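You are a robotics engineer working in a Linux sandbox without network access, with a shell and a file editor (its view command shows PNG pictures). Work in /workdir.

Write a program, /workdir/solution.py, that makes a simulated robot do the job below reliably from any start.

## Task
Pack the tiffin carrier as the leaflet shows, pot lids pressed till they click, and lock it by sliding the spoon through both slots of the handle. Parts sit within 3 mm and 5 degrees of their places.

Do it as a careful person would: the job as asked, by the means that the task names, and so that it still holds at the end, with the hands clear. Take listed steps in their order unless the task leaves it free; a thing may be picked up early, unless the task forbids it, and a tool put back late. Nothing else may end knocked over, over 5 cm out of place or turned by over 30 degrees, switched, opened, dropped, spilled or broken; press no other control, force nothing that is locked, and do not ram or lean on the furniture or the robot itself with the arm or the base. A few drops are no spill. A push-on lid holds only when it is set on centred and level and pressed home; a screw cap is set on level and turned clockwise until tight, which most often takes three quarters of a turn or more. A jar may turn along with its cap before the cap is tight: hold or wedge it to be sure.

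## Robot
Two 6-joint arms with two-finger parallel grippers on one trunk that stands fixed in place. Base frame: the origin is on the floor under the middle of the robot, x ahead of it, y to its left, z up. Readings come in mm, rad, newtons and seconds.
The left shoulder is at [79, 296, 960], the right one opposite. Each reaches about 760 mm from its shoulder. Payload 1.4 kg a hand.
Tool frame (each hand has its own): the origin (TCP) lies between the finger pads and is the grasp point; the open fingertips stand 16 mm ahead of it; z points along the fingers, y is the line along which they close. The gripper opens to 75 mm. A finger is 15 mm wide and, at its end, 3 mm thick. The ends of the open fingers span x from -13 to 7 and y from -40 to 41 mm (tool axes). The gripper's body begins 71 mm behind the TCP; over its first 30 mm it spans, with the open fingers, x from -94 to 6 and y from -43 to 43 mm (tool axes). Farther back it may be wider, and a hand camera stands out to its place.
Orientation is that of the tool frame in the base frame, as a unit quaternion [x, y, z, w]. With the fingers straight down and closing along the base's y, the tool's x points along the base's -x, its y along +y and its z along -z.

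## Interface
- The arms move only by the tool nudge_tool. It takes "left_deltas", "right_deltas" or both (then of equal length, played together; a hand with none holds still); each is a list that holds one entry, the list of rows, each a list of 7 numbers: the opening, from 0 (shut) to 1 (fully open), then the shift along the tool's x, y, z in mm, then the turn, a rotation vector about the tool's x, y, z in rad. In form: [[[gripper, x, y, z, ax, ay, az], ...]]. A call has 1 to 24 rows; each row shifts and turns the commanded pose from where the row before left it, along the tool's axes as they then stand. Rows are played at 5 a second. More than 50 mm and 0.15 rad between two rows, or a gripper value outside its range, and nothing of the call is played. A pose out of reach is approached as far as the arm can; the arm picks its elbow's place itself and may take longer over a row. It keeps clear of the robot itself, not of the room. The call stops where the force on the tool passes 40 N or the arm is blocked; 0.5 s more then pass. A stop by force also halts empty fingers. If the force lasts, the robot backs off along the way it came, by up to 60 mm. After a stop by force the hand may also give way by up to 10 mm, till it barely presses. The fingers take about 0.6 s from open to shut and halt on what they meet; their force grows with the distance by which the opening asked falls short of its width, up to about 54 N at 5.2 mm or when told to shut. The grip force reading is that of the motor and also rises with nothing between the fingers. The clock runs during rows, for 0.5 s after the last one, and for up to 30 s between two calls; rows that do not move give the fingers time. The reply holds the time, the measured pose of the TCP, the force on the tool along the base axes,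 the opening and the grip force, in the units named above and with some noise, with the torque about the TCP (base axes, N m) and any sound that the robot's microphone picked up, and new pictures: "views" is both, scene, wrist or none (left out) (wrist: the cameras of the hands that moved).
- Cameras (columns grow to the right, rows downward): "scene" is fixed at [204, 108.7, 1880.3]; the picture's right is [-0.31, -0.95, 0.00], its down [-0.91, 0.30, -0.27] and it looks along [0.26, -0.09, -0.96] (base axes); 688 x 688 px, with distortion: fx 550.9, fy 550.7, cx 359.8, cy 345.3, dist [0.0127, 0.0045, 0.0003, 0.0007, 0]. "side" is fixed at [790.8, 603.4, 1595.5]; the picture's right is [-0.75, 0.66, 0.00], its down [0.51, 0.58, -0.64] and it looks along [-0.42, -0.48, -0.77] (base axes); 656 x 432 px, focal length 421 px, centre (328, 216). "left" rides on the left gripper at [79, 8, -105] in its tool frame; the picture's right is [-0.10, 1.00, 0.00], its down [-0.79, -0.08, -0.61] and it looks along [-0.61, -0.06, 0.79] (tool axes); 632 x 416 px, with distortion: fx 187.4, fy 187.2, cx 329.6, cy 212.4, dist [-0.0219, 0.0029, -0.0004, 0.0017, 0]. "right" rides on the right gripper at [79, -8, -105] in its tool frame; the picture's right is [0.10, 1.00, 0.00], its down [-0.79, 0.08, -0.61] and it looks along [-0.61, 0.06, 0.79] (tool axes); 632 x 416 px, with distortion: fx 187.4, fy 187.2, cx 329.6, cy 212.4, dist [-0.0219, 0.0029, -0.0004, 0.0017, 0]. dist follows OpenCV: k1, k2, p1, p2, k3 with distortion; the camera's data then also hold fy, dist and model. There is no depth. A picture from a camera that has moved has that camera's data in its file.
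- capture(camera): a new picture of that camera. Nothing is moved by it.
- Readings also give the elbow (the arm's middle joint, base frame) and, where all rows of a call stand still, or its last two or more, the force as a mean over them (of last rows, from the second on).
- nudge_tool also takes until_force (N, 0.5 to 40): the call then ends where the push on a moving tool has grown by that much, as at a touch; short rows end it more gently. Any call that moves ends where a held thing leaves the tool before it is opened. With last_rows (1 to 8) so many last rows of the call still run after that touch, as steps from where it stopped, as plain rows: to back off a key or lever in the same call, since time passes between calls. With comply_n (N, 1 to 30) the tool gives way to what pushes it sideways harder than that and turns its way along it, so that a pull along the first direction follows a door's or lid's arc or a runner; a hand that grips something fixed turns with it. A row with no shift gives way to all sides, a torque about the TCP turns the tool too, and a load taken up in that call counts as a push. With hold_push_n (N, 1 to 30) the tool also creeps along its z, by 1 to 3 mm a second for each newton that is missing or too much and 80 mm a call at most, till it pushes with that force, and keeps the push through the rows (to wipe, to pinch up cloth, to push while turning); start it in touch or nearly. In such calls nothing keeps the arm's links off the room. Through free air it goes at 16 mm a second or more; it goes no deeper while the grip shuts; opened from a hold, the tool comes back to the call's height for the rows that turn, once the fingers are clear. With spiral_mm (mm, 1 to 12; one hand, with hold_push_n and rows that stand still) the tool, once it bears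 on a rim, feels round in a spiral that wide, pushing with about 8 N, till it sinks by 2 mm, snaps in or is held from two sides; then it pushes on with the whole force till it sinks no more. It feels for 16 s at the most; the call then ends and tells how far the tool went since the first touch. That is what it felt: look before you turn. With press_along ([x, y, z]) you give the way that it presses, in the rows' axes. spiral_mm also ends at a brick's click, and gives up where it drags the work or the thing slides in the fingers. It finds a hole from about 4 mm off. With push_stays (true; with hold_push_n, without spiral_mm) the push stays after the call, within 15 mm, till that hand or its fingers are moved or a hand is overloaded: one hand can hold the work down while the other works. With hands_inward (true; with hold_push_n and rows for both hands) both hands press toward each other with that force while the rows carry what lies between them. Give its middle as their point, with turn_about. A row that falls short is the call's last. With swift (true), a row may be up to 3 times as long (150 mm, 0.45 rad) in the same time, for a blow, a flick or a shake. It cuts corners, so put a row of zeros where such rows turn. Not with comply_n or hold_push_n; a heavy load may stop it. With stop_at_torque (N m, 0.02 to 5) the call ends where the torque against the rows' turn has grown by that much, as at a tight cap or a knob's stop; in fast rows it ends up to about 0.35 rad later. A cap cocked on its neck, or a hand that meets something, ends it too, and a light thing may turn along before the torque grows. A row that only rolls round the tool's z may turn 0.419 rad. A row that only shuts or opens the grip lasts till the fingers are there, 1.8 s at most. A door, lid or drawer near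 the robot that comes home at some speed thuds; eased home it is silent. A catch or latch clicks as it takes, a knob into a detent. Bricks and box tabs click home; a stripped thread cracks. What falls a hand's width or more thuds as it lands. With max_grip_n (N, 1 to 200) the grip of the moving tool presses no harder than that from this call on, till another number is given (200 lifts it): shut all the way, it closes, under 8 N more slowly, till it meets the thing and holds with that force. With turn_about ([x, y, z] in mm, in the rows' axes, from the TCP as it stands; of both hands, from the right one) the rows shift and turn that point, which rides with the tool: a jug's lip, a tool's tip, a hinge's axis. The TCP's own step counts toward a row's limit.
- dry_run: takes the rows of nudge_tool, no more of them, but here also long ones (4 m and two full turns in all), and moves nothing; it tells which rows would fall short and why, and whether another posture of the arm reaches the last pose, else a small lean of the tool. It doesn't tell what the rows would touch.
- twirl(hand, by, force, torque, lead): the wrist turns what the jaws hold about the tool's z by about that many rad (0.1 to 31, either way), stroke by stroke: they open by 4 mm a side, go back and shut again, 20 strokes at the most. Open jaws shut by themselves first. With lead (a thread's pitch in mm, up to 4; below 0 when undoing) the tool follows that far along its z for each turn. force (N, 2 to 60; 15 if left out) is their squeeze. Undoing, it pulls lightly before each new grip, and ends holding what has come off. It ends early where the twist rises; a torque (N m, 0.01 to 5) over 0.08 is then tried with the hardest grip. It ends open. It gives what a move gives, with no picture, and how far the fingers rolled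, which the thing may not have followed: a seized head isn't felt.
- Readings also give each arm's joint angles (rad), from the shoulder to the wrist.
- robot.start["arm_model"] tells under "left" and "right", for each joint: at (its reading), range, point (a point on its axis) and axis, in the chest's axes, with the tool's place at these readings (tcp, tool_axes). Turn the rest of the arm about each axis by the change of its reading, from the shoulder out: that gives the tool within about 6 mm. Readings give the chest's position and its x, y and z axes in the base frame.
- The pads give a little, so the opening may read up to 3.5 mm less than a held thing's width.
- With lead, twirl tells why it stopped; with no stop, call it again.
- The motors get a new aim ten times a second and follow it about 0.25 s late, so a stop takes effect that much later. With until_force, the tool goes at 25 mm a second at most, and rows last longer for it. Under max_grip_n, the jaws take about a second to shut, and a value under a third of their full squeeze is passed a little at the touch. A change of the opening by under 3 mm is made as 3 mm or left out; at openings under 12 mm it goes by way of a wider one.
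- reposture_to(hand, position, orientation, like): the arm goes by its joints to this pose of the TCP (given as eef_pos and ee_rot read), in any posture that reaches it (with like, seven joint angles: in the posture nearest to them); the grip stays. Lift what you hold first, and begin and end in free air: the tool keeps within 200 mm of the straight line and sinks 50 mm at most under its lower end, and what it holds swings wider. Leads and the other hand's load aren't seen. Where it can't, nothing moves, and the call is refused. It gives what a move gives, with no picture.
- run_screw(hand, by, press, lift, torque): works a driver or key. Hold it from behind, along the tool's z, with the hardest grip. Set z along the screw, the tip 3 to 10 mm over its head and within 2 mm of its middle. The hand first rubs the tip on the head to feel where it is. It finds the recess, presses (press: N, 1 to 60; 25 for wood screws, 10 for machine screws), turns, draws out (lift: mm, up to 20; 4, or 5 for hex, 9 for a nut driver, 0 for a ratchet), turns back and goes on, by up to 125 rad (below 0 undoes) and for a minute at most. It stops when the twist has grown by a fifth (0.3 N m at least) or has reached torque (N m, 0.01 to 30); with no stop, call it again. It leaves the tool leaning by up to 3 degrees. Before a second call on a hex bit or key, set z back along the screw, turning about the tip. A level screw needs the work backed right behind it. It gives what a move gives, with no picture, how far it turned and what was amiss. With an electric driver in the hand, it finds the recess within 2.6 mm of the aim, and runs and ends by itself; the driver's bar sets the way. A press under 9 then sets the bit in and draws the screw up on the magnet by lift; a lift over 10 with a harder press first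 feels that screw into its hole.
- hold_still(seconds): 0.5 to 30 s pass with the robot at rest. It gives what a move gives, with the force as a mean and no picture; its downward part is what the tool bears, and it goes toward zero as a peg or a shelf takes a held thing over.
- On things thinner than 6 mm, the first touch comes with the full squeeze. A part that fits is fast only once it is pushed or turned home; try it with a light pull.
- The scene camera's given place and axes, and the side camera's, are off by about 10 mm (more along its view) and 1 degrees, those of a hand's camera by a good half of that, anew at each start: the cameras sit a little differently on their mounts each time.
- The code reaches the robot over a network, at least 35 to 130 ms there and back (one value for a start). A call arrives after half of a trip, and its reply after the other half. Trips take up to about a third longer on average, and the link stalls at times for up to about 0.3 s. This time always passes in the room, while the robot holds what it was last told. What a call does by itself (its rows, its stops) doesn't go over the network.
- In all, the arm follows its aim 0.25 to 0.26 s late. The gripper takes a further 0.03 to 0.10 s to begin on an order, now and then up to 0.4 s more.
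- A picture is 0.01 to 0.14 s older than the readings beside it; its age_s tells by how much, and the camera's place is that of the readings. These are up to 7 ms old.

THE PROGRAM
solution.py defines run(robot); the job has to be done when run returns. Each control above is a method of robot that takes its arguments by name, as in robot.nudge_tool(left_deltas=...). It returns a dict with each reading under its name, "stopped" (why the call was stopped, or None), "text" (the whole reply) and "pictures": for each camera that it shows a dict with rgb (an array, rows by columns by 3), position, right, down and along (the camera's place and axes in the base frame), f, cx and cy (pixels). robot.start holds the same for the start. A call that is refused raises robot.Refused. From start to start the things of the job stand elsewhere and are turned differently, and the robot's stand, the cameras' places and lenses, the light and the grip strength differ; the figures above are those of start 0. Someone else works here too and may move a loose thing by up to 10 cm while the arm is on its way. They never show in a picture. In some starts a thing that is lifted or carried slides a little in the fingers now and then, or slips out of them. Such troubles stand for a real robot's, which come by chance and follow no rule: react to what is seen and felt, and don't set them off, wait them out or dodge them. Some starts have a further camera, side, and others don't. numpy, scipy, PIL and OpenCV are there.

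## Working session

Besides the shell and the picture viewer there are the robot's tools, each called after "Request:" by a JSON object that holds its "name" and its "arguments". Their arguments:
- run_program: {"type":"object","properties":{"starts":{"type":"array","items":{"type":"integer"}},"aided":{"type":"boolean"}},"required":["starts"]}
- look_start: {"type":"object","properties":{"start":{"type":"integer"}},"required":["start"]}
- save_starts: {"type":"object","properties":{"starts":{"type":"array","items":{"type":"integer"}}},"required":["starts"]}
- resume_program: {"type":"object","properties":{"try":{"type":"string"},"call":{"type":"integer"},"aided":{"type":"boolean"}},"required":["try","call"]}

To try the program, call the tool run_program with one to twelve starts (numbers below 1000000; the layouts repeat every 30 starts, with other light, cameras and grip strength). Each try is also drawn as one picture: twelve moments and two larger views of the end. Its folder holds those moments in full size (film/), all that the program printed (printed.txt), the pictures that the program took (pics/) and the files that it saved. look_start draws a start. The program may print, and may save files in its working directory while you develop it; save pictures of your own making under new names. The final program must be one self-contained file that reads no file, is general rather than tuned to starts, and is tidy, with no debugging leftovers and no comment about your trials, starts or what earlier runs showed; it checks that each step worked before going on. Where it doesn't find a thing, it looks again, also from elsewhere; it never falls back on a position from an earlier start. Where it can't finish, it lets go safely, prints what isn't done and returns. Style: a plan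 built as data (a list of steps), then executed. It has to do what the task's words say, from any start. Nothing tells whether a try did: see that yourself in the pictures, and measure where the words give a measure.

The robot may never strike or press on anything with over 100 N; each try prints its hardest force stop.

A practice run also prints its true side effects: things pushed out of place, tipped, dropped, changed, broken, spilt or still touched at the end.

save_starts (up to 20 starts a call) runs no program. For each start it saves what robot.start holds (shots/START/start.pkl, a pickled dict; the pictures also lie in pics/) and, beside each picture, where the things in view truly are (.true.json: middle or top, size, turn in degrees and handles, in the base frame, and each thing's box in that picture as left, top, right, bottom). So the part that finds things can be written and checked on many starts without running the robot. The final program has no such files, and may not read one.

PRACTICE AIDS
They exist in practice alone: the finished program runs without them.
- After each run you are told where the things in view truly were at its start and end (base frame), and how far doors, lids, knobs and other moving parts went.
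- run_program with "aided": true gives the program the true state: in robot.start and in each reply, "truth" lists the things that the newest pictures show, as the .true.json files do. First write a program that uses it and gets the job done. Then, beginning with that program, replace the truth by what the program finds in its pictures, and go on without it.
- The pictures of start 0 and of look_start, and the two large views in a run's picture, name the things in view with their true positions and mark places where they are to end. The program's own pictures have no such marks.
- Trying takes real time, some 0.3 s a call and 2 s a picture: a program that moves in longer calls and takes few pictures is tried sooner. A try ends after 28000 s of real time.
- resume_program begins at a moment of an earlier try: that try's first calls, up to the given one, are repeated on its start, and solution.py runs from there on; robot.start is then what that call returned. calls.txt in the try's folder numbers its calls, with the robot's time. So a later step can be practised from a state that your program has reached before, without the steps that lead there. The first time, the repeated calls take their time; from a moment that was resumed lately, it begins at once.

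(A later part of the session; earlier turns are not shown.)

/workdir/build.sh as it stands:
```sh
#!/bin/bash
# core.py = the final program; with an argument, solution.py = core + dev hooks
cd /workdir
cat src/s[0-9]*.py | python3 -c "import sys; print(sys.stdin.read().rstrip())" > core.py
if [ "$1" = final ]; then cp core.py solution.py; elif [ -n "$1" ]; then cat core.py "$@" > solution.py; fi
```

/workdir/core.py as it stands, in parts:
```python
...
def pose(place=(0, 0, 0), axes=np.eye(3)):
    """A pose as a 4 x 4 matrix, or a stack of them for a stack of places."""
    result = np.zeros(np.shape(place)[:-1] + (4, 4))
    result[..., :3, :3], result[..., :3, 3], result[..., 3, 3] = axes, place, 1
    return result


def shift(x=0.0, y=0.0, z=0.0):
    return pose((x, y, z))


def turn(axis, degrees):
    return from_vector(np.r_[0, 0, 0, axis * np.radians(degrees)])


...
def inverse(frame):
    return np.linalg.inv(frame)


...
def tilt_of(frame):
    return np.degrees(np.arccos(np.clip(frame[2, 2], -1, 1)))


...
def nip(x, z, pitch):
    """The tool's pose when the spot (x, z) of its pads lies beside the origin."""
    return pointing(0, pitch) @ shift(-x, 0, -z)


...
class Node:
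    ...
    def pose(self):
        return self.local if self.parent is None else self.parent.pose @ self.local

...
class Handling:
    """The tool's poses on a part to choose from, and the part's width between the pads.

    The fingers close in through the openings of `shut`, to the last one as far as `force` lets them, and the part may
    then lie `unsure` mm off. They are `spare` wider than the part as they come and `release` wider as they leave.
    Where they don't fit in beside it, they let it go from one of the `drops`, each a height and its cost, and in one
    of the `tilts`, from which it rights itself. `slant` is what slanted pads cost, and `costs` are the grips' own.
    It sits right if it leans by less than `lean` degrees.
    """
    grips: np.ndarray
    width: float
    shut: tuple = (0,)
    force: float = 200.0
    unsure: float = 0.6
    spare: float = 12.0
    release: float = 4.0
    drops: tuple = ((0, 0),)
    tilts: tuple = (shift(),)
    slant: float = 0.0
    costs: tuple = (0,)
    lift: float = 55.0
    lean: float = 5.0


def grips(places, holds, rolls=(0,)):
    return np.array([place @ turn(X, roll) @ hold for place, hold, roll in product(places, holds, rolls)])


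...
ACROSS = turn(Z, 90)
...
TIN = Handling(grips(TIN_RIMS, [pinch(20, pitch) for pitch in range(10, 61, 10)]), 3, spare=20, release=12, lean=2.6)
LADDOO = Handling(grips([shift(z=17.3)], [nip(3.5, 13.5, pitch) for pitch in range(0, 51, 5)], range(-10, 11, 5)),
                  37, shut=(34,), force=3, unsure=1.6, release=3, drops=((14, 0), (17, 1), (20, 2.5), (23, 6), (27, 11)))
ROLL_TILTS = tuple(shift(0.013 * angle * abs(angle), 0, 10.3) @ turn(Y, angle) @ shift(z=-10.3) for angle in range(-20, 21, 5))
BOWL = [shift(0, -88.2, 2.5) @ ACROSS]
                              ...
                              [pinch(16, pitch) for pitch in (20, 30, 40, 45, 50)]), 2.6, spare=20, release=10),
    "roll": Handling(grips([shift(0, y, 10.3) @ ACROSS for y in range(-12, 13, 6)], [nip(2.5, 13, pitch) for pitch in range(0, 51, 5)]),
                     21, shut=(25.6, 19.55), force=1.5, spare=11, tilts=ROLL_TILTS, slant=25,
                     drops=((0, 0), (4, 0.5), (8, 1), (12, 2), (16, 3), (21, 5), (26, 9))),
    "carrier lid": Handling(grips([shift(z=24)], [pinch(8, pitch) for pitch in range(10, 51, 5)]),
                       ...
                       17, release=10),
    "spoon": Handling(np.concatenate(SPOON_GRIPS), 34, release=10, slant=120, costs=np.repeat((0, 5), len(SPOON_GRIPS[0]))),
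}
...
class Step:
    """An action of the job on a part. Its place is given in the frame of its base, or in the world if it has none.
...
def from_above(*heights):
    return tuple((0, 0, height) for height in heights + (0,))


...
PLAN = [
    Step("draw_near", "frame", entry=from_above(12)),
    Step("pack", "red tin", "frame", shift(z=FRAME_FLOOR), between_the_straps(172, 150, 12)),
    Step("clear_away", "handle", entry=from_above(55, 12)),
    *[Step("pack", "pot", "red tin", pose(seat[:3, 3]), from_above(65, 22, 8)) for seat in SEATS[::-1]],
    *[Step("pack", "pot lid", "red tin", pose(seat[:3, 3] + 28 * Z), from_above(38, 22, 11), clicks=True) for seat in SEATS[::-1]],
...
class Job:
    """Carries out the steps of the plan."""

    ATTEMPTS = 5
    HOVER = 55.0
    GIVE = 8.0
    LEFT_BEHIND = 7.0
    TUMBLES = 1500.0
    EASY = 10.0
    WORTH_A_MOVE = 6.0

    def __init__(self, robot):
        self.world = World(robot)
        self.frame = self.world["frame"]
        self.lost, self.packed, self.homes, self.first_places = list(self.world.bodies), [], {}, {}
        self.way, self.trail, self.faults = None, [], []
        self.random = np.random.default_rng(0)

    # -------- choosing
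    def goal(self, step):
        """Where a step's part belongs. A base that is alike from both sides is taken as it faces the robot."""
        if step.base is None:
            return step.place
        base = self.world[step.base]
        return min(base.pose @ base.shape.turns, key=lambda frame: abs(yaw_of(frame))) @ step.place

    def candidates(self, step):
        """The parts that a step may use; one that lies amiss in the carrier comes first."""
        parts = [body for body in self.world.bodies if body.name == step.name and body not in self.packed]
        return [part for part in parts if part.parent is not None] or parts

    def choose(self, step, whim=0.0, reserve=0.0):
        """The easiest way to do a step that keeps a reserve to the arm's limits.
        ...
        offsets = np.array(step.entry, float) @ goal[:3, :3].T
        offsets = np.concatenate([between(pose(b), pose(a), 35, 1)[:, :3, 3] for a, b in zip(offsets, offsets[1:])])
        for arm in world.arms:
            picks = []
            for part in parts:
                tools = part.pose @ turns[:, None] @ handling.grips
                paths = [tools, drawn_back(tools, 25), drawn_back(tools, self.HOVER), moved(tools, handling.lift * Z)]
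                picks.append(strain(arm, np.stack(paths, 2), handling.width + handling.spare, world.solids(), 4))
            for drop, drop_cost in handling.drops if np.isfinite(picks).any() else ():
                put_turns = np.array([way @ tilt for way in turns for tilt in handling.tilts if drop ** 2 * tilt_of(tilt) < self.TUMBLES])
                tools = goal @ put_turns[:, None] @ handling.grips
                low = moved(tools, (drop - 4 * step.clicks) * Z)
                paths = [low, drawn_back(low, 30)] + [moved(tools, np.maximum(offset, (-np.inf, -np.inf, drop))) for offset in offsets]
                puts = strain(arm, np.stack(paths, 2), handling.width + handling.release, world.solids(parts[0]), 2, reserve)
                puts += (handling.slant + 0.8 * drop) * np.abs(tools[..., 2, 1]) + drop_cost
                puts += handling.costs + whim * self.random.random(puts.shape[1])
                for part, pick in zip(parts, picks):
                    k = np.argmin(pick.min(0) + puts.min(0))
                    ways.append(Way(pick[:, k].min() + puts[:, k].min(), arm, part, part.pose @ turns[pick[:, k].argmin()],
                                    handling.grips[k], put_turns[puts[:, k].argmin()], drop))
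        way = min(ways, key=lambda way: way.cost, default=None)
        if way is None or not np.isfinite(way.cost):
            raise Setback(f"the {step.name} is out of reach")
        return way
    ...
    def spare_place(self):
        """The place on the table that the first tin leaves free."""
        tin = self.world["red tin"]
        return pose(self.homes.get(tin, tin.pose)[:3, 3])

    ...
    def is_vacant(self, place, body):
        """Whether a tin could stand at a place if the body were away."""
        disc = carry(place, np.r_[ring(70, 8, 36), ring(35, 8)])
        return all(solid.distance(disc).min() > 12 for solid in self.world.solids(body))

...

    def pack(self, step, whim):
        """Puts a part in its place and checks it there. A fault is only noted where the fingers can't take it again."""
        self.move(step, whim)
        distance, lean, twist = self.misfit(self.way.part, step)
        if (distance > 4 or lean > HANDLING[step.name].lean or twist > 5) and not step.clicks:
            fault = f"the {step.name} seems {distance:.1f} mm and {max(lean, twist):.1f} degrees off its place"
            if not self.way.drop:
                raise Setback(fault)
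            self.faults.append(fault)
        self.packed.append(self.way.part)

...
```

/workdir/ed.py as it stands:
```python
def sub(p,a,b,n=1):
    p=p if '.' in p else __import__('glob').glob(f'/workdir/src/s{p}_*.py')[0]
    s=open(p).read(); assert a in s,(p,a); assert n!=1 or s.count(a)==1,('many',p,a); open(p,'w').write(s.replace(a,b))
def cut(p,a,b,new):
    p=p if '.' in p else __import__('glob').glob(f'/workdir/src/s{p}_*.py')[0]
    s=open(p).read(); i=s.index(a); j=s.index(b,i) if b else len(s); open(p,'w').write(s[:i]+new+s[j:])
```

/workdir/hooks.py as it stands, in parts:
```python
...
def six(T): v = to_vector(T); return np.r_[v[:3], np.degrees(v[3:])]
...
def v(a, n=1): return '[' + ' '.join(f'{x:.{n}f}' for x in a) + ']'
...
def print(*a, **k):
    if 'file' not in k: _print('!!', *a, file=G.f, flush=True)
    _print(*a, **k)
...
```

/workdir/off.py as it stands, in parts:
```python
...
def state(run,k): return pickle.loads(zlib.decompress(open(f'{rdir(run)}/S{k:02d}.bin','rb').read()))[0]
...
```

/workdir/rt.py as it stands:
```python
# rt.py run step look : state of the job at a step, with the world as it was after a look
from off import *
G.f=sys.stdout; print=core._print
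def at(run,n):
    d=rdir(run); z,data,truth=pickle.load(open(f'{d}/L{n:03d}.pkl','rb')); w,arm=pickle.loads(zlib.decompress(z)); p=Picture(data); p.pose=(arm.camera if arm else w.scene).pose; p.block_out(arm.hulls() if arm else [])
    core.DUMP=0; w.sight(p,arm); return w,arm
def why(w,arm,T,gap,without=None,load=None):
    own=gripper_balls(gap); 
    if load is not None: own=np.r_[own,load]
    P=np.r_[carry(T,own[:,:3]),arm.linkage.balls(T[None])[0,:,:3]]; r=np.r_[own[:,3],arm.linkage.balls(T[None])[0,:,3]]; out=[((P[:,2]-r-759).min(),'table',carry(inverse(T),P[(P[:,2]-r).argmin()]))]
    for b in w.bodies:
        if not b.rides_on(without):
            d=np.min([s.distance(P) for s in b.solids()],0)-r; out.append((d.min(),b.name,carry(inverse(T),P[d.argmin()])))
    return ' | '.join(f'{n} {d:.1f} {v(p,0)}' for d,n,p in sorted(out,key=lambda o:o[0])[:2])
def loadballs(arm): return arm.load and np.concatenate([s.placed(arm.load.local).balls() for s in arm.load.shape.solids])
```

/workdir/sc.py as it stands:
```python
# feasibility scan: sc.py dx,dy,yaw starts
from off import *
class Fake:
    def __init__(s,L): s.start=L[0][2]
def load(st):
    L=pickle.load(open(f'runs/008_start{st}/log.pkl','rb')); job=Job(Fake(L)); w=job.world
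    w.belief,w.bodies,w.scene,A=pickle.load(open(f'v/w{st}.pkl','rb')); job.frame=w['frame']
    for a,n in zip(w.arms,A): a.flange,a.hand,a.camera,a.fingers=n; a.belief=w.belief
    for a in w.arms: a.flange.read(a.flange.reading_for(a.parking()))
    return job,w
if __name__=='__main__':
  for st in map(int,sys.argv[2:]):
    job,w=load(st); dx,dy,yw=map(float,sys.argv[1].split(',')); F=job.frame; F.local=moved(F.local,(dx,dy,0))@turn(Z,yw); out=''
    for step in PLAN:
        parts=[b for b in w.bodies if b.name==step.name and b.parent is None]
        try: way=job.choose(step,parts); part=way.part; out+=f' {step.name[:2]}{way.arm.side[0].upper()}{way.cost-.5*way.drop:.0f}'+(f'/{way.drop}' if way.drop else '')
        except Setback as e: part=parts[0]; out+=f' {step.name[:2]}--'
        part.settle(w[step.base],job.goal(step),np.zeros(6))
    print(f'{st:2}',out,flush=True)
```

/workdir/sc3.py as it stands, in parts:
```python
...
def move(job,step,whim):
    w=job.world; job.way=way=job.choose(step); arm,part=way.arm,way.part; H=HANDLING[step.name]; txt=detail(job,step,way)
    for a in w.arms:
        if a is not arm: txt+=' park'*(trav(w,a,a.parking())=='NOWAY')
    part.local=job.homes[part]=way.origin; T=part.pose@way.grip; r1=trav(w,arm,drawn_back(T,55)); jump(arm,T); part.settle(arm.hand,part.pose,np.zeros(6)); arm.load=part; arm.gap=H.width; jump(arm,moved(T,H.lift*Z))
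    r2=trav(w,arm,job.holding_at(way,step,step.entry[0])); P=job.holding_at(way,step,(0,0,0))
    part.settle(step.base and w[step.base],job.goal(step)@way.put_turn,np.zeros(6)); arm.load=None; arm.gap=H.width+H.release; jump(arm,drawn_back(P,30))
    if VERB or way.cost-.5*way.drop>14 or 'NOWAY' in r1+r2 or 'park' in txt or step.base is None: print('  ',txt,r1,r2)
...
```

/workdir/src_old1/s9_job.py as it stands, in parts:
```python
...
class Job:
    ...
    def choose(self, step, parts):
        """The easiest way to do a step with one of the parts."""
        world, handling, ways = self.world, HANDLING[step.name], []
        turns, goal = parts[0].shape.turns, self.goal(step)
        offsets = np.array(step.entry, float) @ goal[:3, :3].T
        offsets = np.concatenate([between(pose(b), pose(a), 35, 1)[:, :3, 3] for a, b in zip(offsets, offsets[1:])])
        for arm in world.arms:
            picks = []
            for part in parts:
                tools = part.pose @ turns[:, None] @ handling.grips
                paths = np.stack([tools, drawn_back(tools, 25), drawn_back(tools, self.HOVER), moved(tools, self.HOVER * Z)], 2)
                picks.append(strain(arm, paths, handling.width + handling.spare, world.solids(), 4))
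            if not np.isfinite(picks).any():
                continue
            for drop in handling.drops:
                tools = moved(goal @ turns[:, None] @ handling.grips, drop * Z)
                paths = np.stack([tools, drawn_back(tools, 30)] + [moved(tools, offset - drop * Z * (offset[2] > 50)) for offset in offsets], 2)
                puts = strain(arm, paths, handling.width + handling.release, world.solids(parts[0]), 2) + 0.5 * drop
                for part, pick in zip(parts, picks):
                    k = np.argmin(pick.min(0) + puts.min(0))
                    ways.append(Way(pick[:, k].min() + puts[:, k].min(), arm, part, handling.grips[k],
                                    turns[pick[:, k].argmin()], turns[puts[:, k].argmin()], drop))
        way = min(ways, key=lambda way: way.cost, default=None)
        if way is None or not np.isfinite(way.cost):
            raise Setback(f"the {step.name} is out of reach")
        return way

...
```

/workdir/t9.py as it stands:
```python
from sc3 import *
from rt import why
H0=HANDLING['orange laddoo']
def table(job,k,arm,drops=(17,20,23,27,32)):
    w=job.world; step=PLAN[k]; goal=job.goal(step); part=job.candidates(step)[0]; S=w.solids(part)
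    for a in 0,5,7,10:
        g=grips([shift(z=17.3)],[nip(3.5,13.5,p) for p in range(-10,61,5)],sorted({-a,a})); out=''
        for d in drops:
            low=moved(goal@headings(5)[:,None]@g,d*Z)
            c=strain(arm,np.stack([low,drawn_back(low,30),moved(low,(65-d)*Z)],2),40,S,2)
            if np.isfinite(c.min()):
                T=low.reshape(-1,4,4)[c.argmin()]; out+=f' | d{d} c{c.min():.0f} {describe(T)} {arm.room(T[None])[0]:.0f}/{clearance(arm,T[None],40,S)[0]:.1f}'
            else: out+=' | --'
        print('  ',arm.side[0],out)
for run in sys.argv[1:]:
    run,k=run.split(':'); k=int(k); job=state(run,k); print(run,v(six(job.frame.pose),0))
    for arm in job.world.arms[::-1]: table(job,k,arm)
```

```bash
cd /workdir && for f in runs/036_start*/printed.txt; do echo $f; grep "^D" $f | tr '\n' ';' | cut -c1-900; echo; done; for f in runs/035_start*/printed.txt; do echo $f; cat $f | tr '\n' ';' | cut -c1-700; echo; done | head -20;  python3 lg.py 034_start123 17 17 | head -16 | cut -c1-170
```

```text
runs/036_start123/printed.txt
D 10 8 sl -0.18 t10>0 [-3 1] e-2.9 y0;D -10 8 sl 0.18 t10>0 [1 0] e1.0 y0;D 10 12 the roll is not where it was;D -10 12 sl 0.17 t10>0 [3 0] e2.5 y0;D 5 12 sl -0.09 t0>0 [52 3] e0.6 y1;D -5 12 sl 0.08 t5>0 [0 -1] e-0.3 y0;D 15 10 sl -0.26 t15>0 [-4 0] e-3.8 y0;D -15 10 sl 0.26 t16>0 [2 0] e1.9 y1;D 10 16 sl -0.17 t10>0 [-3 0] e-2.7 y0;D -10 16 sl 0.17 t10>53 [11 0] e11.7 y0;D 20 10 sl -0.34 t53>53 [0 0] e-4.5 y0;D -20 10 sl 0.34 t20>0 [5 0] e5.5 y0;

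runs/036_start35/printed.txt
D 10 8 sl -0.17 t0>0 [0 0] e-2.9 y0;D -10 8 sl 0.18 t0>0 [0 0] e0.1 y0;D 10 12 sl -0.17 t10>0 [0 0] e-0.5 y0;D -10 12 sl 0.17 t0>0 [0 0] e0.3 y0;D 5 12 sl -0.08 t0>0 [0 0] e0.7 y0;D -5 12 sl 0.09 t5>0 [-1 0] e-0.8 y0;D 15 10 sl -0.26 t0>0 [0 0] e-3.6 y0;D -15 10 sl 0.26 t0>0 [0 0] e0.8 y0;D 10 16 sl -0.18 t10>0 [-3 0] e-2.8 y0;D -10 16 sl 0.17 t0>0 [0 0] e12.1 y0;D 20 10 sl -0.34 t0>0 [0 0] e-2.7 y0;D -20 10 sl 0.35 t21>0 [3 0] e3.1 y0;

runs/036_start37/printed.txt
D 10 8 sl -0.18 t10>0 [-2 0] e-1.7 y0;D -10 8 sl 0.18 t10>0 [0 0] e0.8 y-1;D 10 12 sl -0.17 t10>0 [-1 -1] e-1.5 y0;D -10 12 sl 0.18 t10>0 [3 0] e2.4 y1;D 5 12 sl -0.09 t5>0 [0 0] e0.2 y0;D -5 12 sl 0.08 t5>0 [-1 0] e-0.8 y0;D 15 10 sl -0.25 t15>0 [-3 0] e-3.0 y0;D -15 10 sl 0.26 t15>0 [3 0] e3.7 y0;D 10 16 sl -0.17 t10>0 [-5 0] e-5.1 y2;D -10 16 sl 0.17 t10>90 [18 -1] e18.1 y0;D 20 10 sl -0.35 t20>0 [-6 0] e-5.4 y0;D -20 10 sl 0.34 t20>0 [5 0] e6.1 y0;

runs/036_start92/printed.txt
D 10 8 sl -0.18 t10>0 [-1 0] e-1.8 y0;D -10 8 sl 0.18 t10>0 [1 0] e0.6 y0;D 10 12 sl -0.18 t11>0 [-3 0] e-2.8 y0;D -10 12 sl 0.17 t10>0 [-1 0] e-0.3 y0;D 5 12 sl -0.09 t5>0 [0 -1] e-0.3 y0;D -5 12 sl 0.09 t5>0 [-1 0] e-1.0 y0;D 15 10 sl -0.26 t15>0 [-3 0] e-2.9 y0;D -15 10 sl 0.26 t15>0 [5 0] e4.4 y0;D 10 16 sl -0.18 t10>90 [-18 0] e-18.1 y0;D -10 16 sl 0.17 t10>0 [1 0] e1.4 y0;D 20 10 sl -0.34 t20>0 [-6 -1] e-5.9 y1;D -20 10 sl 0.34 t110>90 [5 0] e4.8 y0;

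runs/035_start120/printed.txt
R 45 -10 grips 6 S 1 BROKEN;R 35 0 grips 17 S 2 ;R 40 -5 grips 16 S 3 ;spoon: the right arm was stopped: stopped in row 2 (right hand): the force on the tool passed its limit at 40 N (the readings are from after the stop); the commanded pose is now the measured one;spoon: the fingers came down on the spoon;spoon: the right arm was stopped: stopped in row 2 (right hand): the force on the tool passed its limit at 40 N (the readings are from after the stop); the commanded pose is now the measured one;spoon: the right arm was stopped: stopped in row 3 (right hand): the force on the tool passed its limit at 40 N (the readings are from after the stop); the commanded pose is now the measured one;sp

runs/035_start123/printed.txt

runs/035_start35/printed.txt
R 45 -10 grips 4 S 1 BROKEN;R 35 0 grips 15 S 1 ;R 40 -5 grips 7 S 0 BROKEN;spoon: the right arm was stopped: stopped in row 3 (right hand): the force on the tool passed its limit at 40 N (the readings are from after the stop); the commanded pose is now the measured one;spoon: the right arm was stopped: stopped in row 3 (right hand): the force on the tool passed its limit at 40 N (the readings are from after the stop); the commanded pose is now the measured one;spoon: the right arm was stopped: stopped in row 3 (right hand): the force on the tool passed its limit at 40 N (the readings are from after the stop); the commanded pose is now the measured one;spoon: the right arm was stopped: stopp

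runs/035_start37/printed.txt
R 45 -10 grips 12 S 5 BROKEN;R 35 0 grips 14 S 1 ;R 40 -5 grips 13 S 0 ;spoon: the right arm was stopped: stopped in row 3 (right hand): the force on the tool passed its limit at 40 N (the readings are from after the stop); the commanded pose is now the measured one;spoon: the right arm was stopped: stopped in row 2 (right hand): the force on the tool passed its limit at 40 N (the readings are from after the stop); the commanded pose is now the measured one;spoon: the right arm was stopped: stopped in row 3 (right hand): the force on the tool passed its limit at 40 N (the readings are from after the stop); the commanded pose is now the measured one;spoon: the right arm was stopped: stopped i

runs/035_start92/printed.txt
R 45 -10 grips 4 S 1 BROKEN;R 35 0 grips 13 S 0 ;R 40 -5 grips 8 S 1 BROKEN;spoon: the right arm was stopped: stopped in row 2 (right hand): the force on the tool passed its limit at 45 N (the readings are from after the stop); the commanded pose is now the measured one;spoon: the right arm was stopped: stopped in row 2 (right hand): the force on the tool passed its limit at 50 N (the readings are from after the stop); the commanded pose is now the measured one;spoon: the right arm was stopped: stopped in row 2 (right hand): the force on the tool passed its limit at 47 N (the readings are from after the stop); the commanded pose is now the measured one;spoon: the right arm was stopped: stopp

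runs/035_start93/printed.txt

STEP 17 roll call 500
WAY roll right cost 17.9 drop 12 from [ 369.7 -365.5  759.2] pick h-90 p45 r-10 put h73 p45 r-11 grip [-1.9  4.6 21.1]
c501 l16 [149.5 500.1 1008.7] lag [-4.2 1.4 3.9] 0.7 F [-1 -2 -2] g16.5
c502 r8 [379.2 -369.1 834.0] lag [2.1 -4.6 -0.9] 0.4 F [-3 -2 0] g41.2
c503 r1 [379.3 -369.7 832.9] lag [2.0 -4.0 0.2] 0.3 F [1 1 -1] g32.2
LOOK 134 c504 r h[0.9 1.8 -0.7] fg0.40  | roll 279 s0.48 d[0.1 0.2 0 0 0 0]
c505 r2 [375.7 -370.3 808.0] lag [1.5 -3.3 -2.7] 0.2 F [-0 -1 0] g32.2
c506 r2 [371.2 -371.1 779.4] lag [1.5 -2.8 -1.4] 0.1 F [0 0 2] g32.2
c507 r1 [370.7 -371.8 779.0] lag [2.0 -2.1 -1.0] 0.2 F [-1 1 -1] g25.2
c508 r2 [371.1 -371.8 779.2] lag [1.6 -2.1 -1.2] 0.3 F [-3 -1 2] g19.8  STOP the right arm was stopped: stopped in row 2 (right hand): the held thing left the tool; the c
c509 r2 [371.2 -371.8 779.6] lag [-0.1 0 -0.4] 0 F [-1 -0 0] g19.8
!! roll: the fingers missed the roll
c510 r1 [371.2 -371.9 779.6] lag [-0.1 0.1 -0.4] 0 F [0 -1 -0] g24.8
c511 r2 [377.1 -373.7 802.9] lag [0.5 -0.4 2.5] 0.2 F [-0 0 -1] g24.8
c512 r3 [380.5 -372.5 834.8] lag [1.3 0.9 0.9] 0.3 F [-2 1 -1] g24.8
c513 r8 [142.7 -501.3 1008.4] lag [0.1 -2.9 1.3] 0.2 F [-1 2 -2] g24.8
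```

```bash
cd /workdir && export OMP_NUM_THREADS=1 && sed -i 's/nip(3.5,13.5,p)/nip(5,15,p)/; s/for a in 0,5,7,10:/for a in 0,5,10:/; s/drops=(17,20,23,27,32)/drops=(14,17,20,23,27)/; s/for arm in job.world.arms\[::-1\]/for arm in job.world.arms[1:]/' t9.py && (python3 t9.py 037_start{150,151,153,154}:13 > c1.txt & python3 t9.py 037_start{159,160,163}:13 037_start153:12 > c2.txt; wait; cat c1.txt c2.txt)
```

```text
037_start150 [503 62 759 -0 0 -18]
   r  | d14 c80 h-23 p54 r0 26/-5.2 | d17 c40 h-33 p54 r0 9/-2.3 | d20 c21 h-33 p54 r0 9/-0.4 | d23 c12 h-28 p54 r0 18/0.5 | d27 c8 h-28 p54 r0 17/2.1
   r  | d14 c47 h-28 p54 r-5 10/-2.7 | d17 c25 h-28 p54 r-5 9/-1.0 | d20 c15 h-28 p54 r-5 9/0.9 | d23 c11 h-28 p54 r-5 9/2.5 | d27 c7 h-23 p54 r-5 18/2.7
   r  | d14 c43 h-18 p49 r-9 14/-2.8 | d17 c22 h-13 p44 r-9 14/-1.4 | d20 c11 h-18 p49 r-9 13/0.4 | d23 c7 h-18 p49 r-9 13/2.2 | d27 c5 h-18 p54 r-9 18/4.1
037_start151 [555 -39 759 -0 0 163]
   r  | d14 c15 h-48 p49 r-0 18/-0.3 | d17 c11 h137 p-4 r0 9/1.0 | d20 c7 h137 p-9 r0 11/1.3 | d23 c5 h137 p-9 r0 11/2.6 | d27 c3 h137 p-9 r0 11/4.9
   r  | d14 c10 h127 p-9 r-5 17/0.3 | d17 c7 h132 p-4 r-5 14/0.8 | d20 c6 h132 p-4 r-5 14/1.5 | d23 c3 h132 p-4 r-5 14/3.5 | d27 c1 h132 p-9 r-5 16/4.5
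   r  | d14 c8 h122 p-4 r-9 24/0.5 | d17 c7 h127 p-4 r-10 20/0.7 | d20 c3 h122 p-4 r-9 23/2.5 | d23 c2 h122 p-9 r-9 23/3.9 | d27 c1 h122 p-9 r-9 22/4.9
037_start153 [539 44 759 -0 0 -14]
   r  | d14 c80 h-24 p54 r-1 22/-5.1 | d17 c42 h-29 p55 r-1 13/-2.6 | d20 c19 h-29 p55 r-1 13/-0.6 | d23 c11 h-29 p55 r-1 13/1.1 | d27 c7 h-24 p54 r-1 21/1.9
   r  | d14 c46 h-24 p54 r-6 14/-2.8 | d17 c23 h-24 p54 r-6 14/-1.2 | d20 c12 h-24 p54 r-6 13/0.5 | d23 c8 h-24 p54 r-6 13/2.1 | d27 c6 h-19 p54 r-6 21/2.7
   r  | d14 c37 h-14 p49 r-11 15/-2.4 | d17 c19 h-3 p44 r-11 19/-1.1 | d20 c8 h-14 p49 r-11 14/1.1 | d23 c5 h-9 p49 r-11 21/2.1 | d27 c4 h-14 p49 r-11 13/4.0
037_start154 [523 -83 759 0 0 165]
   r  | d14 c6 h130 p-6 r-1 12/1.1 | d17 c5 h80 p10 r-1 26/1.3 | d20 c4 h80 p10 r-1 25/2.2 | d23 c2 h80 p10 r-1 25/4.0 | d27 c0 h80 p10 r-1 24/7.5
   r  | d14 c5 h130 p-6 r-6 11/1.5 | d17 c5 h130 p-11 r-6 13/1.6 | d20 c3 h85 p10 r-6 35/2.8 | d23 c1 h90 p10 r-6 34/4.7 | d27 c0 h115 p-1 r-6 25/7.5
   r  | d14 c6 h120 p-1 r-11 20/0.9 | d17 c4 h125 p-11 r-11 18/1.8 | d20 c2 h110 p4 r-11 28/3.5 | d23 c1 h105 p5 r-11 33/5.9 | d27 c0 h110 p-6 r-11 32/7.9
037_start159 [554 -25 759 0 0 166]
   r  | d14 c39 h-39 p55 r-1 10/-2.1 | d17 c22 h-39 p55 r-1 10/-0.2 | d20 c14 h-34 p50 r-1 15/0.0 | d23 c10 h-34 p55 r-1 18/2.1 | d27 c6 h-34 p50 r-1 14/3.0
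   r  | d14 c20 h-29 p50 r-6 14/-1.0 | d17 c15 h-34 p55 r-6 10/1.2 | d20 c11 h-29 p55 r-6 19/1.6 | d23 c8 h-29 p55 r-6 19/3.1 | d27 c6 h-29 p50 r-6 13/3.3
   r  | d14 c19 h-9 p40 r-11 17/-1.1 | d17 c10 h-19 p45 r-11 13/0.7 | d20 c5 h-14 p45 r-11 19/2.2 | d23 c3 h-14 p45 r-11 19/3.5 | d27 c3 h-14 p45 r-11 18/3.6
037_start160 [554 67 759 -0 0 -16]
   r  | d14 c56 h-31 p51 r0 13/-3.2 | d17 c34 h-31 p51 r0 13/-2.0 | d20 c22 h-31 p56 r0 16/-0.4 | d23 c15 h-31 p56 r0 16/1.5 | d27 c12 h-31 p56 r0 15/3.3
   r  | d14 c40 h-31 p56 r-5 8/-1.7 | d17 c26 h-31 p56 r-5 7/0.2 | d20 c17 h-26 p56 r-5 16/0.9 | d23 c13 h-26 p56 r-5 16/2.5 | d27 c12 h-26 p56 r-5 16/3.9
   r  | d14 c22 h-11 p46 r-10 18/-1.3 | d17 c14 h-16 p46 r-10 11/0.2 | d20 c9 h-16 p51 r-10 18/1.8 | d23 c7 h-16 p51 r-10 18/3.2 | d27 c6 h-16 p51 r-10 17/3.9
037_start163 [552 -89 759 -0 0 161]
   r  | d14 c5 h131 p-6 r-1 15/1.5 | d17 c4 h131 p-11 r-1 16/1.7 | d20 c4 h136 p-11 r-0 11/2.3 | d23 c2 h131 p-11 r-1 16/3.1 | d27 c1 h131 p-11 r-1 16/5.9
   r  | d14 c5 h127 p-6 r-6 19/1.5 | d17 c4 h127 p-11 r-6 21/1.7 | d20 c3 h132 p-6 r-6 14/2.5 | d23 c1 h127 p-6 r-6 19/4.3 | d27 c1 h122 p-11 r-6 24/6.4
   r  | d14 c6 h112 p-1 r-11 30/1.2 | d17 c4 h122 p-11 r-11 26/1.9 | d20 c2 h102 p5 r-11 27/3.3 | d23 c1 h107 p-1 r-11 27/5.6 | d27 c0 h107 p-6 r-11 24/7.9
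037_start153 [539 44 759 0 0 -14]
   r  | d14 c9 h21 p49 r-0 29/0.4 | d17 c9 h21 p49 r-0 28/0.6 | d20 c6 h61 p44 r0 13/2.2 | d23 c3 h56 p49 r0 26/3.3 | d27 c2 h56 p49 r0 25/5.7
   r  | d14 c8 h66 p44 r-5 16/1.0 | d17 c5 h61 p44 r-5 18/2.1 | d20 c3 h61 p44 r-5 18/3.4 | d23 c2 h61 p44 r-5 17/4.8 | d27 c1 h56 p44 r-5 19/7.2
   r  | d14 c6 h56 p44 r-10 24/1.4 | d17 c4 h61 p44 r-10 22/2.6 | d20 c2 h61 p44 r-10 22/4.4 | d23 c1 h61 p44 r-10 22/6.1 | d27 c1 h61 p44 r-10 21/9.3
```

```bash
cd /workdir && export OMP_NUM_THREADS=1 && rm -rf src_old11 && cp -r src src_old11 && python3 - <<'E'
from ed import *
sub('9','''LADDOO = Handling(grips([shift(z=17.3)], [nip(3.5, 13.5, pitch) for pitch in range(0, 51, 5)], range(-10, 11, 5)),
                  37, shut=(34,), force=3, unsure=1.6, release=3, drops=((14, 0), (17, 1), (20, 2.5), (23, 6), (27, 11)))''',
'''LADDOO = Handling(grips([shift(z=17.3)], [nip(2 + pitch / 18, 14.6, pitch) for pitch in range(-10, 56, 5)], range(-10, 11, 5)),
                  37, shut=(34,), force=3, unsure=1.6, release=3, slant=12, drops=((14, 0), (17, 0.5), (20, 2), (23, 5), (27, 13)))''')
sub('9','''tilts=ROLL_TILTS, slant=25,
                     drops=((0, 0), (4, 0.5), (8, 1), (12, 2), (16, 3), (21, 5), (26, 9))),''','''tilts=ROLL_TILTS, slant=14,
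                     drops=((0, 0), (4, 0.5), (6, 1), (8, 1.5), (12, 2), (16, 3), (21, 5), (26, 9))),''')
sub('9','release=10, slant=120,','release=10, slant=21,')
sub('9','''for tilt in handling.tilts if drop ** 2 * tilt_of(tilt) < self.TUMBLES])''','''for tilt in handling.tilts if drop <= self.LOW_DROP or tilt_of(tilt) < 1])''')
sub('9','''                puts += (handling.slant + 0.8 * drop) * np.abs(tools[..., 2, 1]) + drop_cost
''','''                puts += handling.slant * np.minimum(6 * np.abs(tools[..., 2, 1]), 1) + drop_cost
''')
sub('9','TUMBLES = 1500.0','LOW_DROP = 8.0')
E
./build.sh; cat > t13.py <<'E'
from sc3 import *
def costs(job,step,place):
    w=job.world; packed=list(job.packed); before=[(b,b.parent,b.local) for b in w.bodies]
    spare=job.spare_place(); w[step.name].local=place; out=[]; tot=0
    for later in PLAN[1:]:
        if later.action=='clear_away': w[later.name].local=spare
        elif later.action=='pack':
            try:
                way=job.choose(later,reserve=2); part,c=way.part,way.cost
                sl=abs(np.degrees(np.arcsin((job.goal(later)@way.put_turn@way.grip)[2,1])))
                out.append('%.0f%s%s'%(c,'d%d'%way.drop if way.drop else '','/%.0f'%sl if sl>3 and later.name!='handle' else ''))
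            except Setback: part,c=job.candidates(later)[0],100; out.append('XX')
            tot+=max(0,c-10); part.parent=w[later.base]; part.local=inverse(part.parent.pose)@job.goal(later); job.packed.append(part)
    for b,p,l in before: b.parent,b.local=p,l
    job.packed=packed
    return '%.0f: '%tot+' '.join(out)
for run in sys.argv[1:]:
    job=state('037_start'+run,1); w=job.world; f=job.frame.pose; home=job.first_places[job.frame]; print(run,v(six(f),0),v(six(home),0))
    for yaw in -16,-20,-24:
        t=time.time(); print('  ',yaw,costs(job,PLAN[0],pose(f[:3,3])@turn(Z,yaw)),'%.0fs'%(time.time()-t),flush=True)
E
(python3 t13.py 150 153 151 > c1.txt & python3 t13.py 159 160 163 > c2.txt; wait; cat c1.txt c2.txt)
```

```text
150 [504 62 759 -0 0 -18] [530 93 759 -0 0 -3]
   -16 36: 3 6 8 3 13 10 5 1 12 11d20 27d20/10 10d20 9d20 1 22d8/15 8d8 10d21 5 2 2 23s
   -20 36: 2 6 8 3 13 10 5 2 12 11d20 28d20/10 12d20 9d20 1 21d16 8d6 10d21 5 2 2 20s
   -24 38: 2 6 8 3 16 10 5 2 12 11d20 28d20/10 12d20 9d20 1 18d16 7d6 10d21 5 2 2 22s
153 [536 46 759 0 0 -15] [572 67 759 -0 0 0]
   -16 48: 7 10d4 8 5 16 12 6 3 11 10d20 26d20/10 11d20 9d20 2 23d8/15 15d8/5 13d21 6 2 2 10s
   -20 49: 5 10d4 8 6 18 12 6 3 11 10d20 30d20/10 11d20 11d20 2 23d8/15 10d8 12d21 6 2 2 9s
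   -24 63: 4 14d4 8 7 19 12 8 4 11 10d20 39d20/10 13d20 12d23 2 23d8/15 8d8 11d21 6 2 2 9s
151 [555 -41 759 -0 0 164] [591 -28 759 0 0 -0]
   -16 30: 11 13d4 8 3 11 10 4 10 15 12d20 17d20 7d20 6d17 2 20d8/5 7d6 8d16 10 3 2 13s
   -20 48: 10 14d4 8 3 11 10 4 30 15 12d20 18d20 7d20 6d17 2 18d8/5 6d12 7d16 10 2 2 12s
   -24 52: 9 19d4 8 4 11 10 4 31 15 12d20 21d23 7d20 6d17 2 13d21 6d8 7d16 10 2 2 14s
159 [556 -28 759 0 0 166] [588 -12 759 0 0 1]
   -16 39: 11 11 8 5 18 11 5 5 13 11d20 21d23 9d20 7d20 2 23d8/15 10d8 10d21 9 2 3 11s
   -20 43: 11 11d4 8 5 19 10 5 7 13 11d20 25d20/10 10d20 8d20 2 22d8/15 8d8 10d21 9 2 2 9s
   -24 50: 11 11d4 8 5 24 10 6 9 13 11d20 27d20/10 11d20 9d20 2 22d8/15 8d8 10d21 9 2 2 11s
160 [551 67 759 0 0 -16] [585 91 759 -0 0 1]
   -16 160: 7 10d4 8 9 15 12 48 3 13 13d20 41d20/10 28d20/5 14d23 2 35d8/20 26d8/15 23d16 6 2 3 8s
   -20 212: 5 10d4 8 9 17 12 58 4 14 13d20 45d20/10 70d20 15d23 2 30d8/15 25d8/15 21d16 6 2 3 7s
   -24 264: 4 16 8 9 20 12 61 4 14 13d20 87d23/10 72d23/10 18d23 2 27d8/15 25d8/15 19d16 6 2 3 8s
163 [562 -92 759 -0 0 163] [596 -104 759 -0 0 -1]
   -16 27: 15 9 8 3 8 10 4 8 15 12d20 17d20 6d17 6d17 1 19d8/5 6d12 7d12 8 3 3 16s
   -20 20: 11 9 8 3 8 10 4 10 15 12d20 17d20 6d17 6d17 1 16d21 6d8 7d12 8 2 2 15s
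   -24 26: 9 9 8 3 8 10 4 20 15 12d20 17d20 6d17 6d17 1 12d21 6d8 7d12 8 2 2 17s
```

```bash
cd /workdir && export OMP_NUM_THREADS=1 && python3 - <<'E'
from ed import *
sub('9','release=3, slant=12, drops=((14, 0), (17, 0.5), (20, 2), (23, 5), (27, 13)))','''release=3,
                  drops=((14, 0), (17, 0.5), (20, 2), (23, 5), (27, 13)), slants=((2, 0), (6, 4), (9, 13)))''')
sub('9','tilts=ROLL_TILTS, slant=14,','tilts=ROLL_TILTS, slants=((2, 0), (4, 12), (20, 18)),')
sub('9','release=10, slant=21,','release=10,\n                      slants=((0, 0), (10, 21)),')
sub('9','    slant: float = 0.0\n','    slants: tuple = ((0, 0),)\n')
sub('9','''                puts += handling.slant * np.minimum(6 * np.abs(tools[..., 2, 1]), 1) + drop_cost
''','''                puts += np.interp(np.degrees(np.arcsin(np.abs(tools[..., 2, 1]))), *zip(*handling.slants)) + drop_cost
''')
sub('9','''    Where they don't fit in beside it, they let it go from one of the `drops`, each a height and its cost, and in one
    of the `tilts`, from which it rights itself. `slant` is what slanted pads cost, and `costs` are the grips' own.
    It sits right if it leans by less than `lean` degrees.''','''    Where they don't fit in beside it, they let it go from one of the `drops`, each a height and its cost, and in one
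    of the `tilts`, from which it rights itself. `slants` are angles of the pads at letting go, with their costs, and
    `costs` are the grips' own. It sits right if it leans by less than `lean` degrees.''')
E
./build.sh; cat rw.py; (python3 rw.py 037_start{150,151,153,154}:12,13,14,15,17,18,19 > c1.txt & python3 rw.py 037_start{159,160,163}:12,13,14,15,17,18,19 > c2.txt; wait; cat c1.txt c2.txt)
```

```text
# rw.py run:step ... : the way chosen for a step on a saved state
from sc3 import *
for a in sys.argv[1:]:
    run,ks=a.split(':'); out=[]
    for k in map(int,ks.split(',')):
        if not os.path.exists(f'{rdir(run)}/S{k:02d}.bin'): continue
        job=state(run,k); t=time.time()
        try: way=job.choose(PLAN[k]); out.append(detail(job,PLAN[k],way)[5:]+' %.1fs'%(time.time()-t))
        except Setback as e: out.append(str(e))
    print(run); print('   '+'\n   '.join(out))
037_start150
   e  r c9 d20 h10 p45 r-0 r66 c6 > h52 p45 r1 r31 c2.4 3.5s
   e  r c29 d23 h-0 p50 r-10 r59 c6 > h-18 p49 r-9 r13 c1.9 1.4s
    l r c12 d20 h-20 p45 r-0 r58 c6 > h-8 p44 r1 r14 c1.5 1.1s
    l r c9 d20 h-0 p35 r-0 r57 c6 > h82 p36 r1 r21 c1.8 1.0s
   r c18 d16 h90 p45 r0 r15 c6 > h72 p45 r0 r13 c0.6 0.7s
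   r c7 d6 h90 p45 r-0 r13 c6 > h72 p46 r1 r26 c4.0 1.0s
   r c9 d21 h90 p40 r-0 r15 c6 > h72 p41 r1 r24 c5.0 1.3s
037_start151
   e  r c10 d17 h-30 p40 r-5 r56 c6 > h62 p40 r-4 r35 c2.6 1.2s
   e  r c18 d20 h-0 p50 r0 r59 c6 > h-48 p49 r-0 r18 c1.1 2.9s
    l r c7 d20 h-20 p40 r0 r67 c6 > h-18 p39 r0 r21 c4.0 1.4s
    l r c7 d20 h-10 p35 r0 r23 c6 > h-7 p34 r1 r41 c3.5 2.7s
   r c21 d8 h-89 p35 r0 r43 c6 > h73 p36 r-10 r23 c3.7 0.4s
   r c6 d8 h-90 p40 r-0 r38 c6 > h73 p41 r1 r24 c6.0 0.5s
   r c8 d12 h-90 p30 r0 r49 c6 > h73 p31 r1 r20 c3.4 0.6s
037_start153
   e  r c11 d20 h0 p45 r-5 r68 c6 > h56 p44 r-5 r20 c2.5 0.6s
   e  r c27 d23 h0 p50 r-10 r54 c6 > h-14 p49 r-11 r14 c2.7 0.8s
    l r c11 d20 h-30 p50 r-0 r52 c6 > h-4 p49 r-1 r16 c2.5 0.7s
    l r c9 d20 h-0 p40 r0 r36 c6 > h-4 p39 r-0 r17 c2.0 0.7s
   r c27 d8 h-89 p45 r-0 r23 c6 > h75 p44 r-15 r15 c2.3 0.2s
   r c23 d8 h-89 p45 r0 r22 c6 > h75 p44 r-4 r13 c4.8 0.2s
   r c14 d21 h-89 p45 r-0 r20 c6 > h75 p45 r1 r17 c1.8 0.3s
037_start154
   e  r c9 d17 h-20 p40 r5 r75 c6 > h85 p40 r4 r29 c1.9 2.9s
   e  r c10 d17 h-130 p-10 r-0 r13 c6 > h125 p-11 r-1 r18 c0.9 3.7s
    l r c6 d17 h-20 p25 r0 r51 c6 > h-15 p26 r0 r28 c2.6 2.3s
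    l r c5 d17 h-20 p30 r0 r29 c6 > h-15 p31 r0 r52 c3.0 3.4s
   r c7 d12 h-90 p30 r0 r48 c6 > h75 p30 r-1 r21 c3.3 0.6s
   r c4 d8 h-90 p25 r0 r51 c6 > h75 p25 r-1 r34 c6.3 0.8s
   r c6 d12 h-90 p15 r0 r50 c6 > h75 p15 r-1 r29 c4.1 0.9s
037_start159
   e  r c12 d20 h0 p40 r-5 r71 c6 > h66 p39 r-5 r15 c2.5 1.0s
   e  r c22 d23 h0 p50 r0 r55 c6 > h-34 p50 r-1 r14 c0.4 1.1s
    l r c9 d20 h-20 p45 r0 r66 c6 > h-4 p45 r-1 r19 c3.0 0.9s
    l r c7 d20 h-10 p40 r-0 r33 c6 > h-14 p40 r-1 r22 c3.4 1.3s
   r c25 d8 h-89 p45 r0 r29 c6 > h76 p44 r-10 r15 c2.9 0.2s
   r c11 d8 h-89 p45 r0 r29 c6 > h76 p44 r0 r13 c5.9 0.3s
   r c11 d21 h-89 p40 r0 r32 c6 > h76 p39 r0 r17 c5.1 0.4s
037_start160
   e  r c14 d20 h10 p40 r-5 r75 c6 > h64 p40 r-6 r14 c2.7 1.0s
   e  r c30 d20 h-0 p45 r-10 r48 c6 > h-16 p46 r-10 r11 c1.0 1.5s
    l r c11 d20 h-20 p45 r0 r63 c6 > h-6 p46 r-0 r13 c3.6 0.8s
    l r c9 d20 h0 p40 r0 r40 c6 > h-6 p41 r-0 r21 c2.2 1.2s
   r c26 d8 h-89 p45 r-0 r18 c6 > h74 p45 r-11 r16 c2.8 0.2s
   r c11 d8 h-89 p45 r0 r17 c6 > h74 p45 r-1 r14 c5.2 0.3s
   r c11 d16 h-89 p40 r-0 r19 c6 > h74 p40 r-1 r16 c2.7 0.5s
037_start163
   e  r c12 d20 h-20 p45 r-0 r71 c6 > h92 p45 r-1 r13 c2.3 2.0s
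   e  r c17 d17 h-20 p50 r0 r54 c6 > h-59 p51 r1 r16 c1.1 3.1s
    l r c5 d17 h-20 p30 r0 r38 c6 > h-8 p31 r-0 r23 c3.0 1.5s
    l r c7 d20 h-20 p35 r0 r17 c6 > h-29 p36 r0 r39 c3.3 3.0s
   r c11 d21 h-91 p40 r0 r39 c6 > h72 p40 r-1 r16 c4.9 0.6s
   r c5 d8 h-91 p35 r0 r43 c6 > h71 p35 r-1 r27 c6.0 0.8s
   r c6 d12 h-91 p30 r0 r42 c6 > h71 p30 r-1 r29 c3.7 1.0s
```

```bash
cd /workdir && export OMP_NUM_THREADS=1 && python3 - <<'E'
from ed import *
sub('9','''    "roll": Handling(grips([shift(0, y, 10.3) @ ACROSS for y in range(-12, 13, 6)], [nip(2.5, 13, pitch) for pitch in range(0, 51, 5)]),
                     21, shut=(25.6, 19.55), force=1.5, spare=11, tilts=ROLL_TILTS, slants=((2, 0), (4, 12), (20, 18)),
                     drops=((0, 0), (4, 0.5), (6, 1), (8, 1.5), (12, 2), (16, 3), (21, 5), (26, 9))),''',
'''    "roll": Handling(ROLL_GRIPS, 21, shut=(25.6, 19.55), force=1.5, spare=11, costs=(ROLL_GRIPS[:, 1, 3] / 16) ** 2,
                     drops=((0, 0), (4, 0.5), (6, 1), (8, 1.5), (12, 2), (16, 3), (21, 5), (26, 9)),
                     tilts=ROLL_TILTS, slants=((2, 0), (4, 12), (20, 18))),''')
sub('9','ROLL_TILTS = tuple','''ROLL_GRIPS = grips([shift(0, y, 10.3) @ ACROSS for y in range(-18, 19, 6)], [nip(2.5, 13, pitch) for pitch in range(0, 51, 5)])
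ROLL_TILTS = tuple''')
sub('9','''            for drop, drop_cost in handling.drops if np.isfinite(picks).any() else ():
''','''            if not np.isfinite(picks).any():
                continue
            for drop, drop_cost in handling.drops if step.base else [(0, 0)]:
''')
sub('9','''    def pack(self, step, whim):
        """Puts a part in its place and checks it there. A fault is only noted where the fingers can't take it again."""
        self.move(step, whim)
''','''    def cost_by_way_of(self, layover, step, part):
        """What a step would cost if its part were laid down elsewhere first."""
        before = part.local
        try:
            extra = max(0.0, self.choose(layover).cost - self.EASY)
            part.local = layover.place
            return extra + self.choose(step).cost
        except Setback:
            return np.inf
        finally:
            part.local = before

    def pass_over(self, step, whim):
        """Lays a part on a spot that another has left free if the other hand then packs it clearly more easily."""
        way = self.choose(step)
        if way.cost > self.HARD and way.part.parent is None:
            places = [pose(self.homes[body][:3, 3]) for body in self.packed if "pot" in body.name]
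            layovers = [Step("pack", step.name, None, place, from_above(55, 12)) for place in places if self.is_vacant(place, way.part)]
            costs = [self.cost_by_way_of(layover, step, way.part) for layover in layovers]
            if min(costs, default=np.inf) < way.cost - self.WORTH_A_MOVE:
                self.move(layovers[np.argmin(costs)], whim)

    def pack(self, step, whim):
        """Puts a part in its place and checks it there. A fault is only noted where the fingers can't take it again."""
        self.pass_over(step, whim)
        self.move(step, whim)
''')
sub('9','''    EASY = 10.0
''','''    EASY = 10.0
    HARD = 20.0
''')
E
./build.sh; cat > t14.py <<'E'
from sc3 import *
import sc3
sc3.VERB=1
for a in sys.argv[1:]:
    run,ks=a.split(':'); print(run)
    for k in map(int,ks.split(',')):
        job=state(run,k); t=time.time(); job.pass_over(PLAN[k],0); job.move(PLAN[k],0); print('      %.0fs'%(time.time()-t))
E
(python3 t14.py 037_start{150,151,153}:13,17,18,19 > c1.txt 2>&1 & python3 t14.py 037_start{159,160,163}:13,17,18,19 > c2.txt 2>&1; wait; cat c1.txt c2.txt)
```

```text
037_start150
   orange  r c2 d0 h10 p25 r-0 r32 c6 > h70 p25 r0 r58 c28.9 [11, 30, 30] [30]
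   orange  l c9 d17 h-70 p40 r5 r60 c6 > h-98 p39 r4 r32 c2.2 [30, 30] [20, 11]
      16s
   roll r c16 d21 h90 p45 r0 r16 c6 > h72 p45 r0 r11 c4.7 [30] [30, 19]
      2s
   roll r c7 d6 h90 p40 r-0 r16 c6 > h72 p41 r1 r19 c4.1 [15, 18, 30] [30, 26]
      4s
   roll r c9 d16 h90 p40 r-0 r16 c6 > h72 p41 r1 r23 c3.3 [15, 30] [30, 19]
      5s
037_start151
   orange  r c18 d20 h-0 p50 r0 r59 c6 > h-48 p49 r-0 r18 c1.1 [9, 28] [12, 8, 9]
      7s
   roll r c14 d21 h-89 p45 r0 r33 c6 > h73 p46 r0 r14 c4.7 [19, 23] [30, 19]
      2s
   roll r c6 d8 h-90 p40 r-0 r38 c6 > h73 p41 r1 r24 c6.0 [11, 29] [30, 12]
      2s
   roll r c8 d16 h-90 p30 r0 r49 c6 > h73 p31 r1 r21 c4.2 [18, 18] [30, 27, 19]
      3s
037_start153
   orange  r c3 d0 h0 p35 r0 r25 c6 > h40 p35 r0 r64 c29.6 [17, 23, 18] [30]
   orange  l c13 d20 h-60 p45 r5 r35 c6 > h-84 p45 r4 r17 c2.0 [30, 13] [21, 20, 14]
      16s
   roll r c27 d8 h-89 p45 r-0 r23 c6 > h75 p44 r-15 r15 c2.3 [30] [21, 20]
      3s
   roll r c23 d8 h-89 p45 r0 r22 c6 > h75 p44 r-4 r13 c4.8 [7, 17] [25, 25]
      5s
   roll r c12 d21 h-89 p45 r-0 r21 c6 > h75 p45 r1 r15 c4.3 [14, 14] [30, 19]
      1s
037_start159
   orange  r c3 d0 h0 p35 r0 r25 c6 > h20 p35 r0 r75 c29.1 [16, 30, 30] [30]
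   orange  l c14 d20 h-60 p45 r5 r21 c6 > h-74 p46 r4 r24 c2.3 [30, 14] [21, 11]
      13s
   roll r c25 d8 h-89 p45 r0 r29 c6 > h76 p44 r-10 r15 c2.9 [19, 30] [24, 20]
      3s
   roll r c11 d8 h-89 p45 r0 r29 c6 > h76 p44 r0 r13 c5.9 [4, 20] [30, 27]
      1s
   roll r c11 d21 h-89 p40 r0 r32 c6 > h76 p39 r0 r17 c5.1 [10, 30] [30, 17]
      1s
037_start160
   orange  r c3 d0 h-0 p30 r0 r19 c6 > h60 p30 r0 r56 c29.2 [15, 30, 30] [30]
   orange  l c13 d20 h-60 p45 r5 r37 c6 > h-86 p45 r6 r19 c3.3 [30, 15] [20, 19, 9]
      20s
   roll r c26 d8 h-89 p45 r-0 r18 c6 > h74 p45 r-11 r16 c2.8 [30] [26, 20]
      4s
   roll r c11 d8 h-89 p45 r0 r17 c6 > h74 p45 r-1 r14 c5.2 [5, 23] [24, 12]
      1s
   roll r c11 d16 h-89 p40 r-0 r19 c6 > h74 p40 r-1 r16 c2.7 [13, 11] [30, 19]
      2s
037_start163
   orange  r c17 d17 h-20 p50 r0 r54 c6 > h-59 p51 r1 r16 c1.1 [12, 29, 24] [19, 18, 7]
      7s
   roll r c11 d16 h-91 p40 r0 r39 c6 > h72 p40 r-1 r15 c3.3 [19, 30] [28, 19]
      2s
   roll r c5 d8 h-91 p35 r0 r43 c6 > h71 p35 r-1 r26 c6.0 [14, 19] [30, 16]
      3s
   roll r c6 d12 h-91 p25 r0 r39 c6 > h71 p25 r-1 r23 c3.9 [18, 21] [30, 19]
      3s
```

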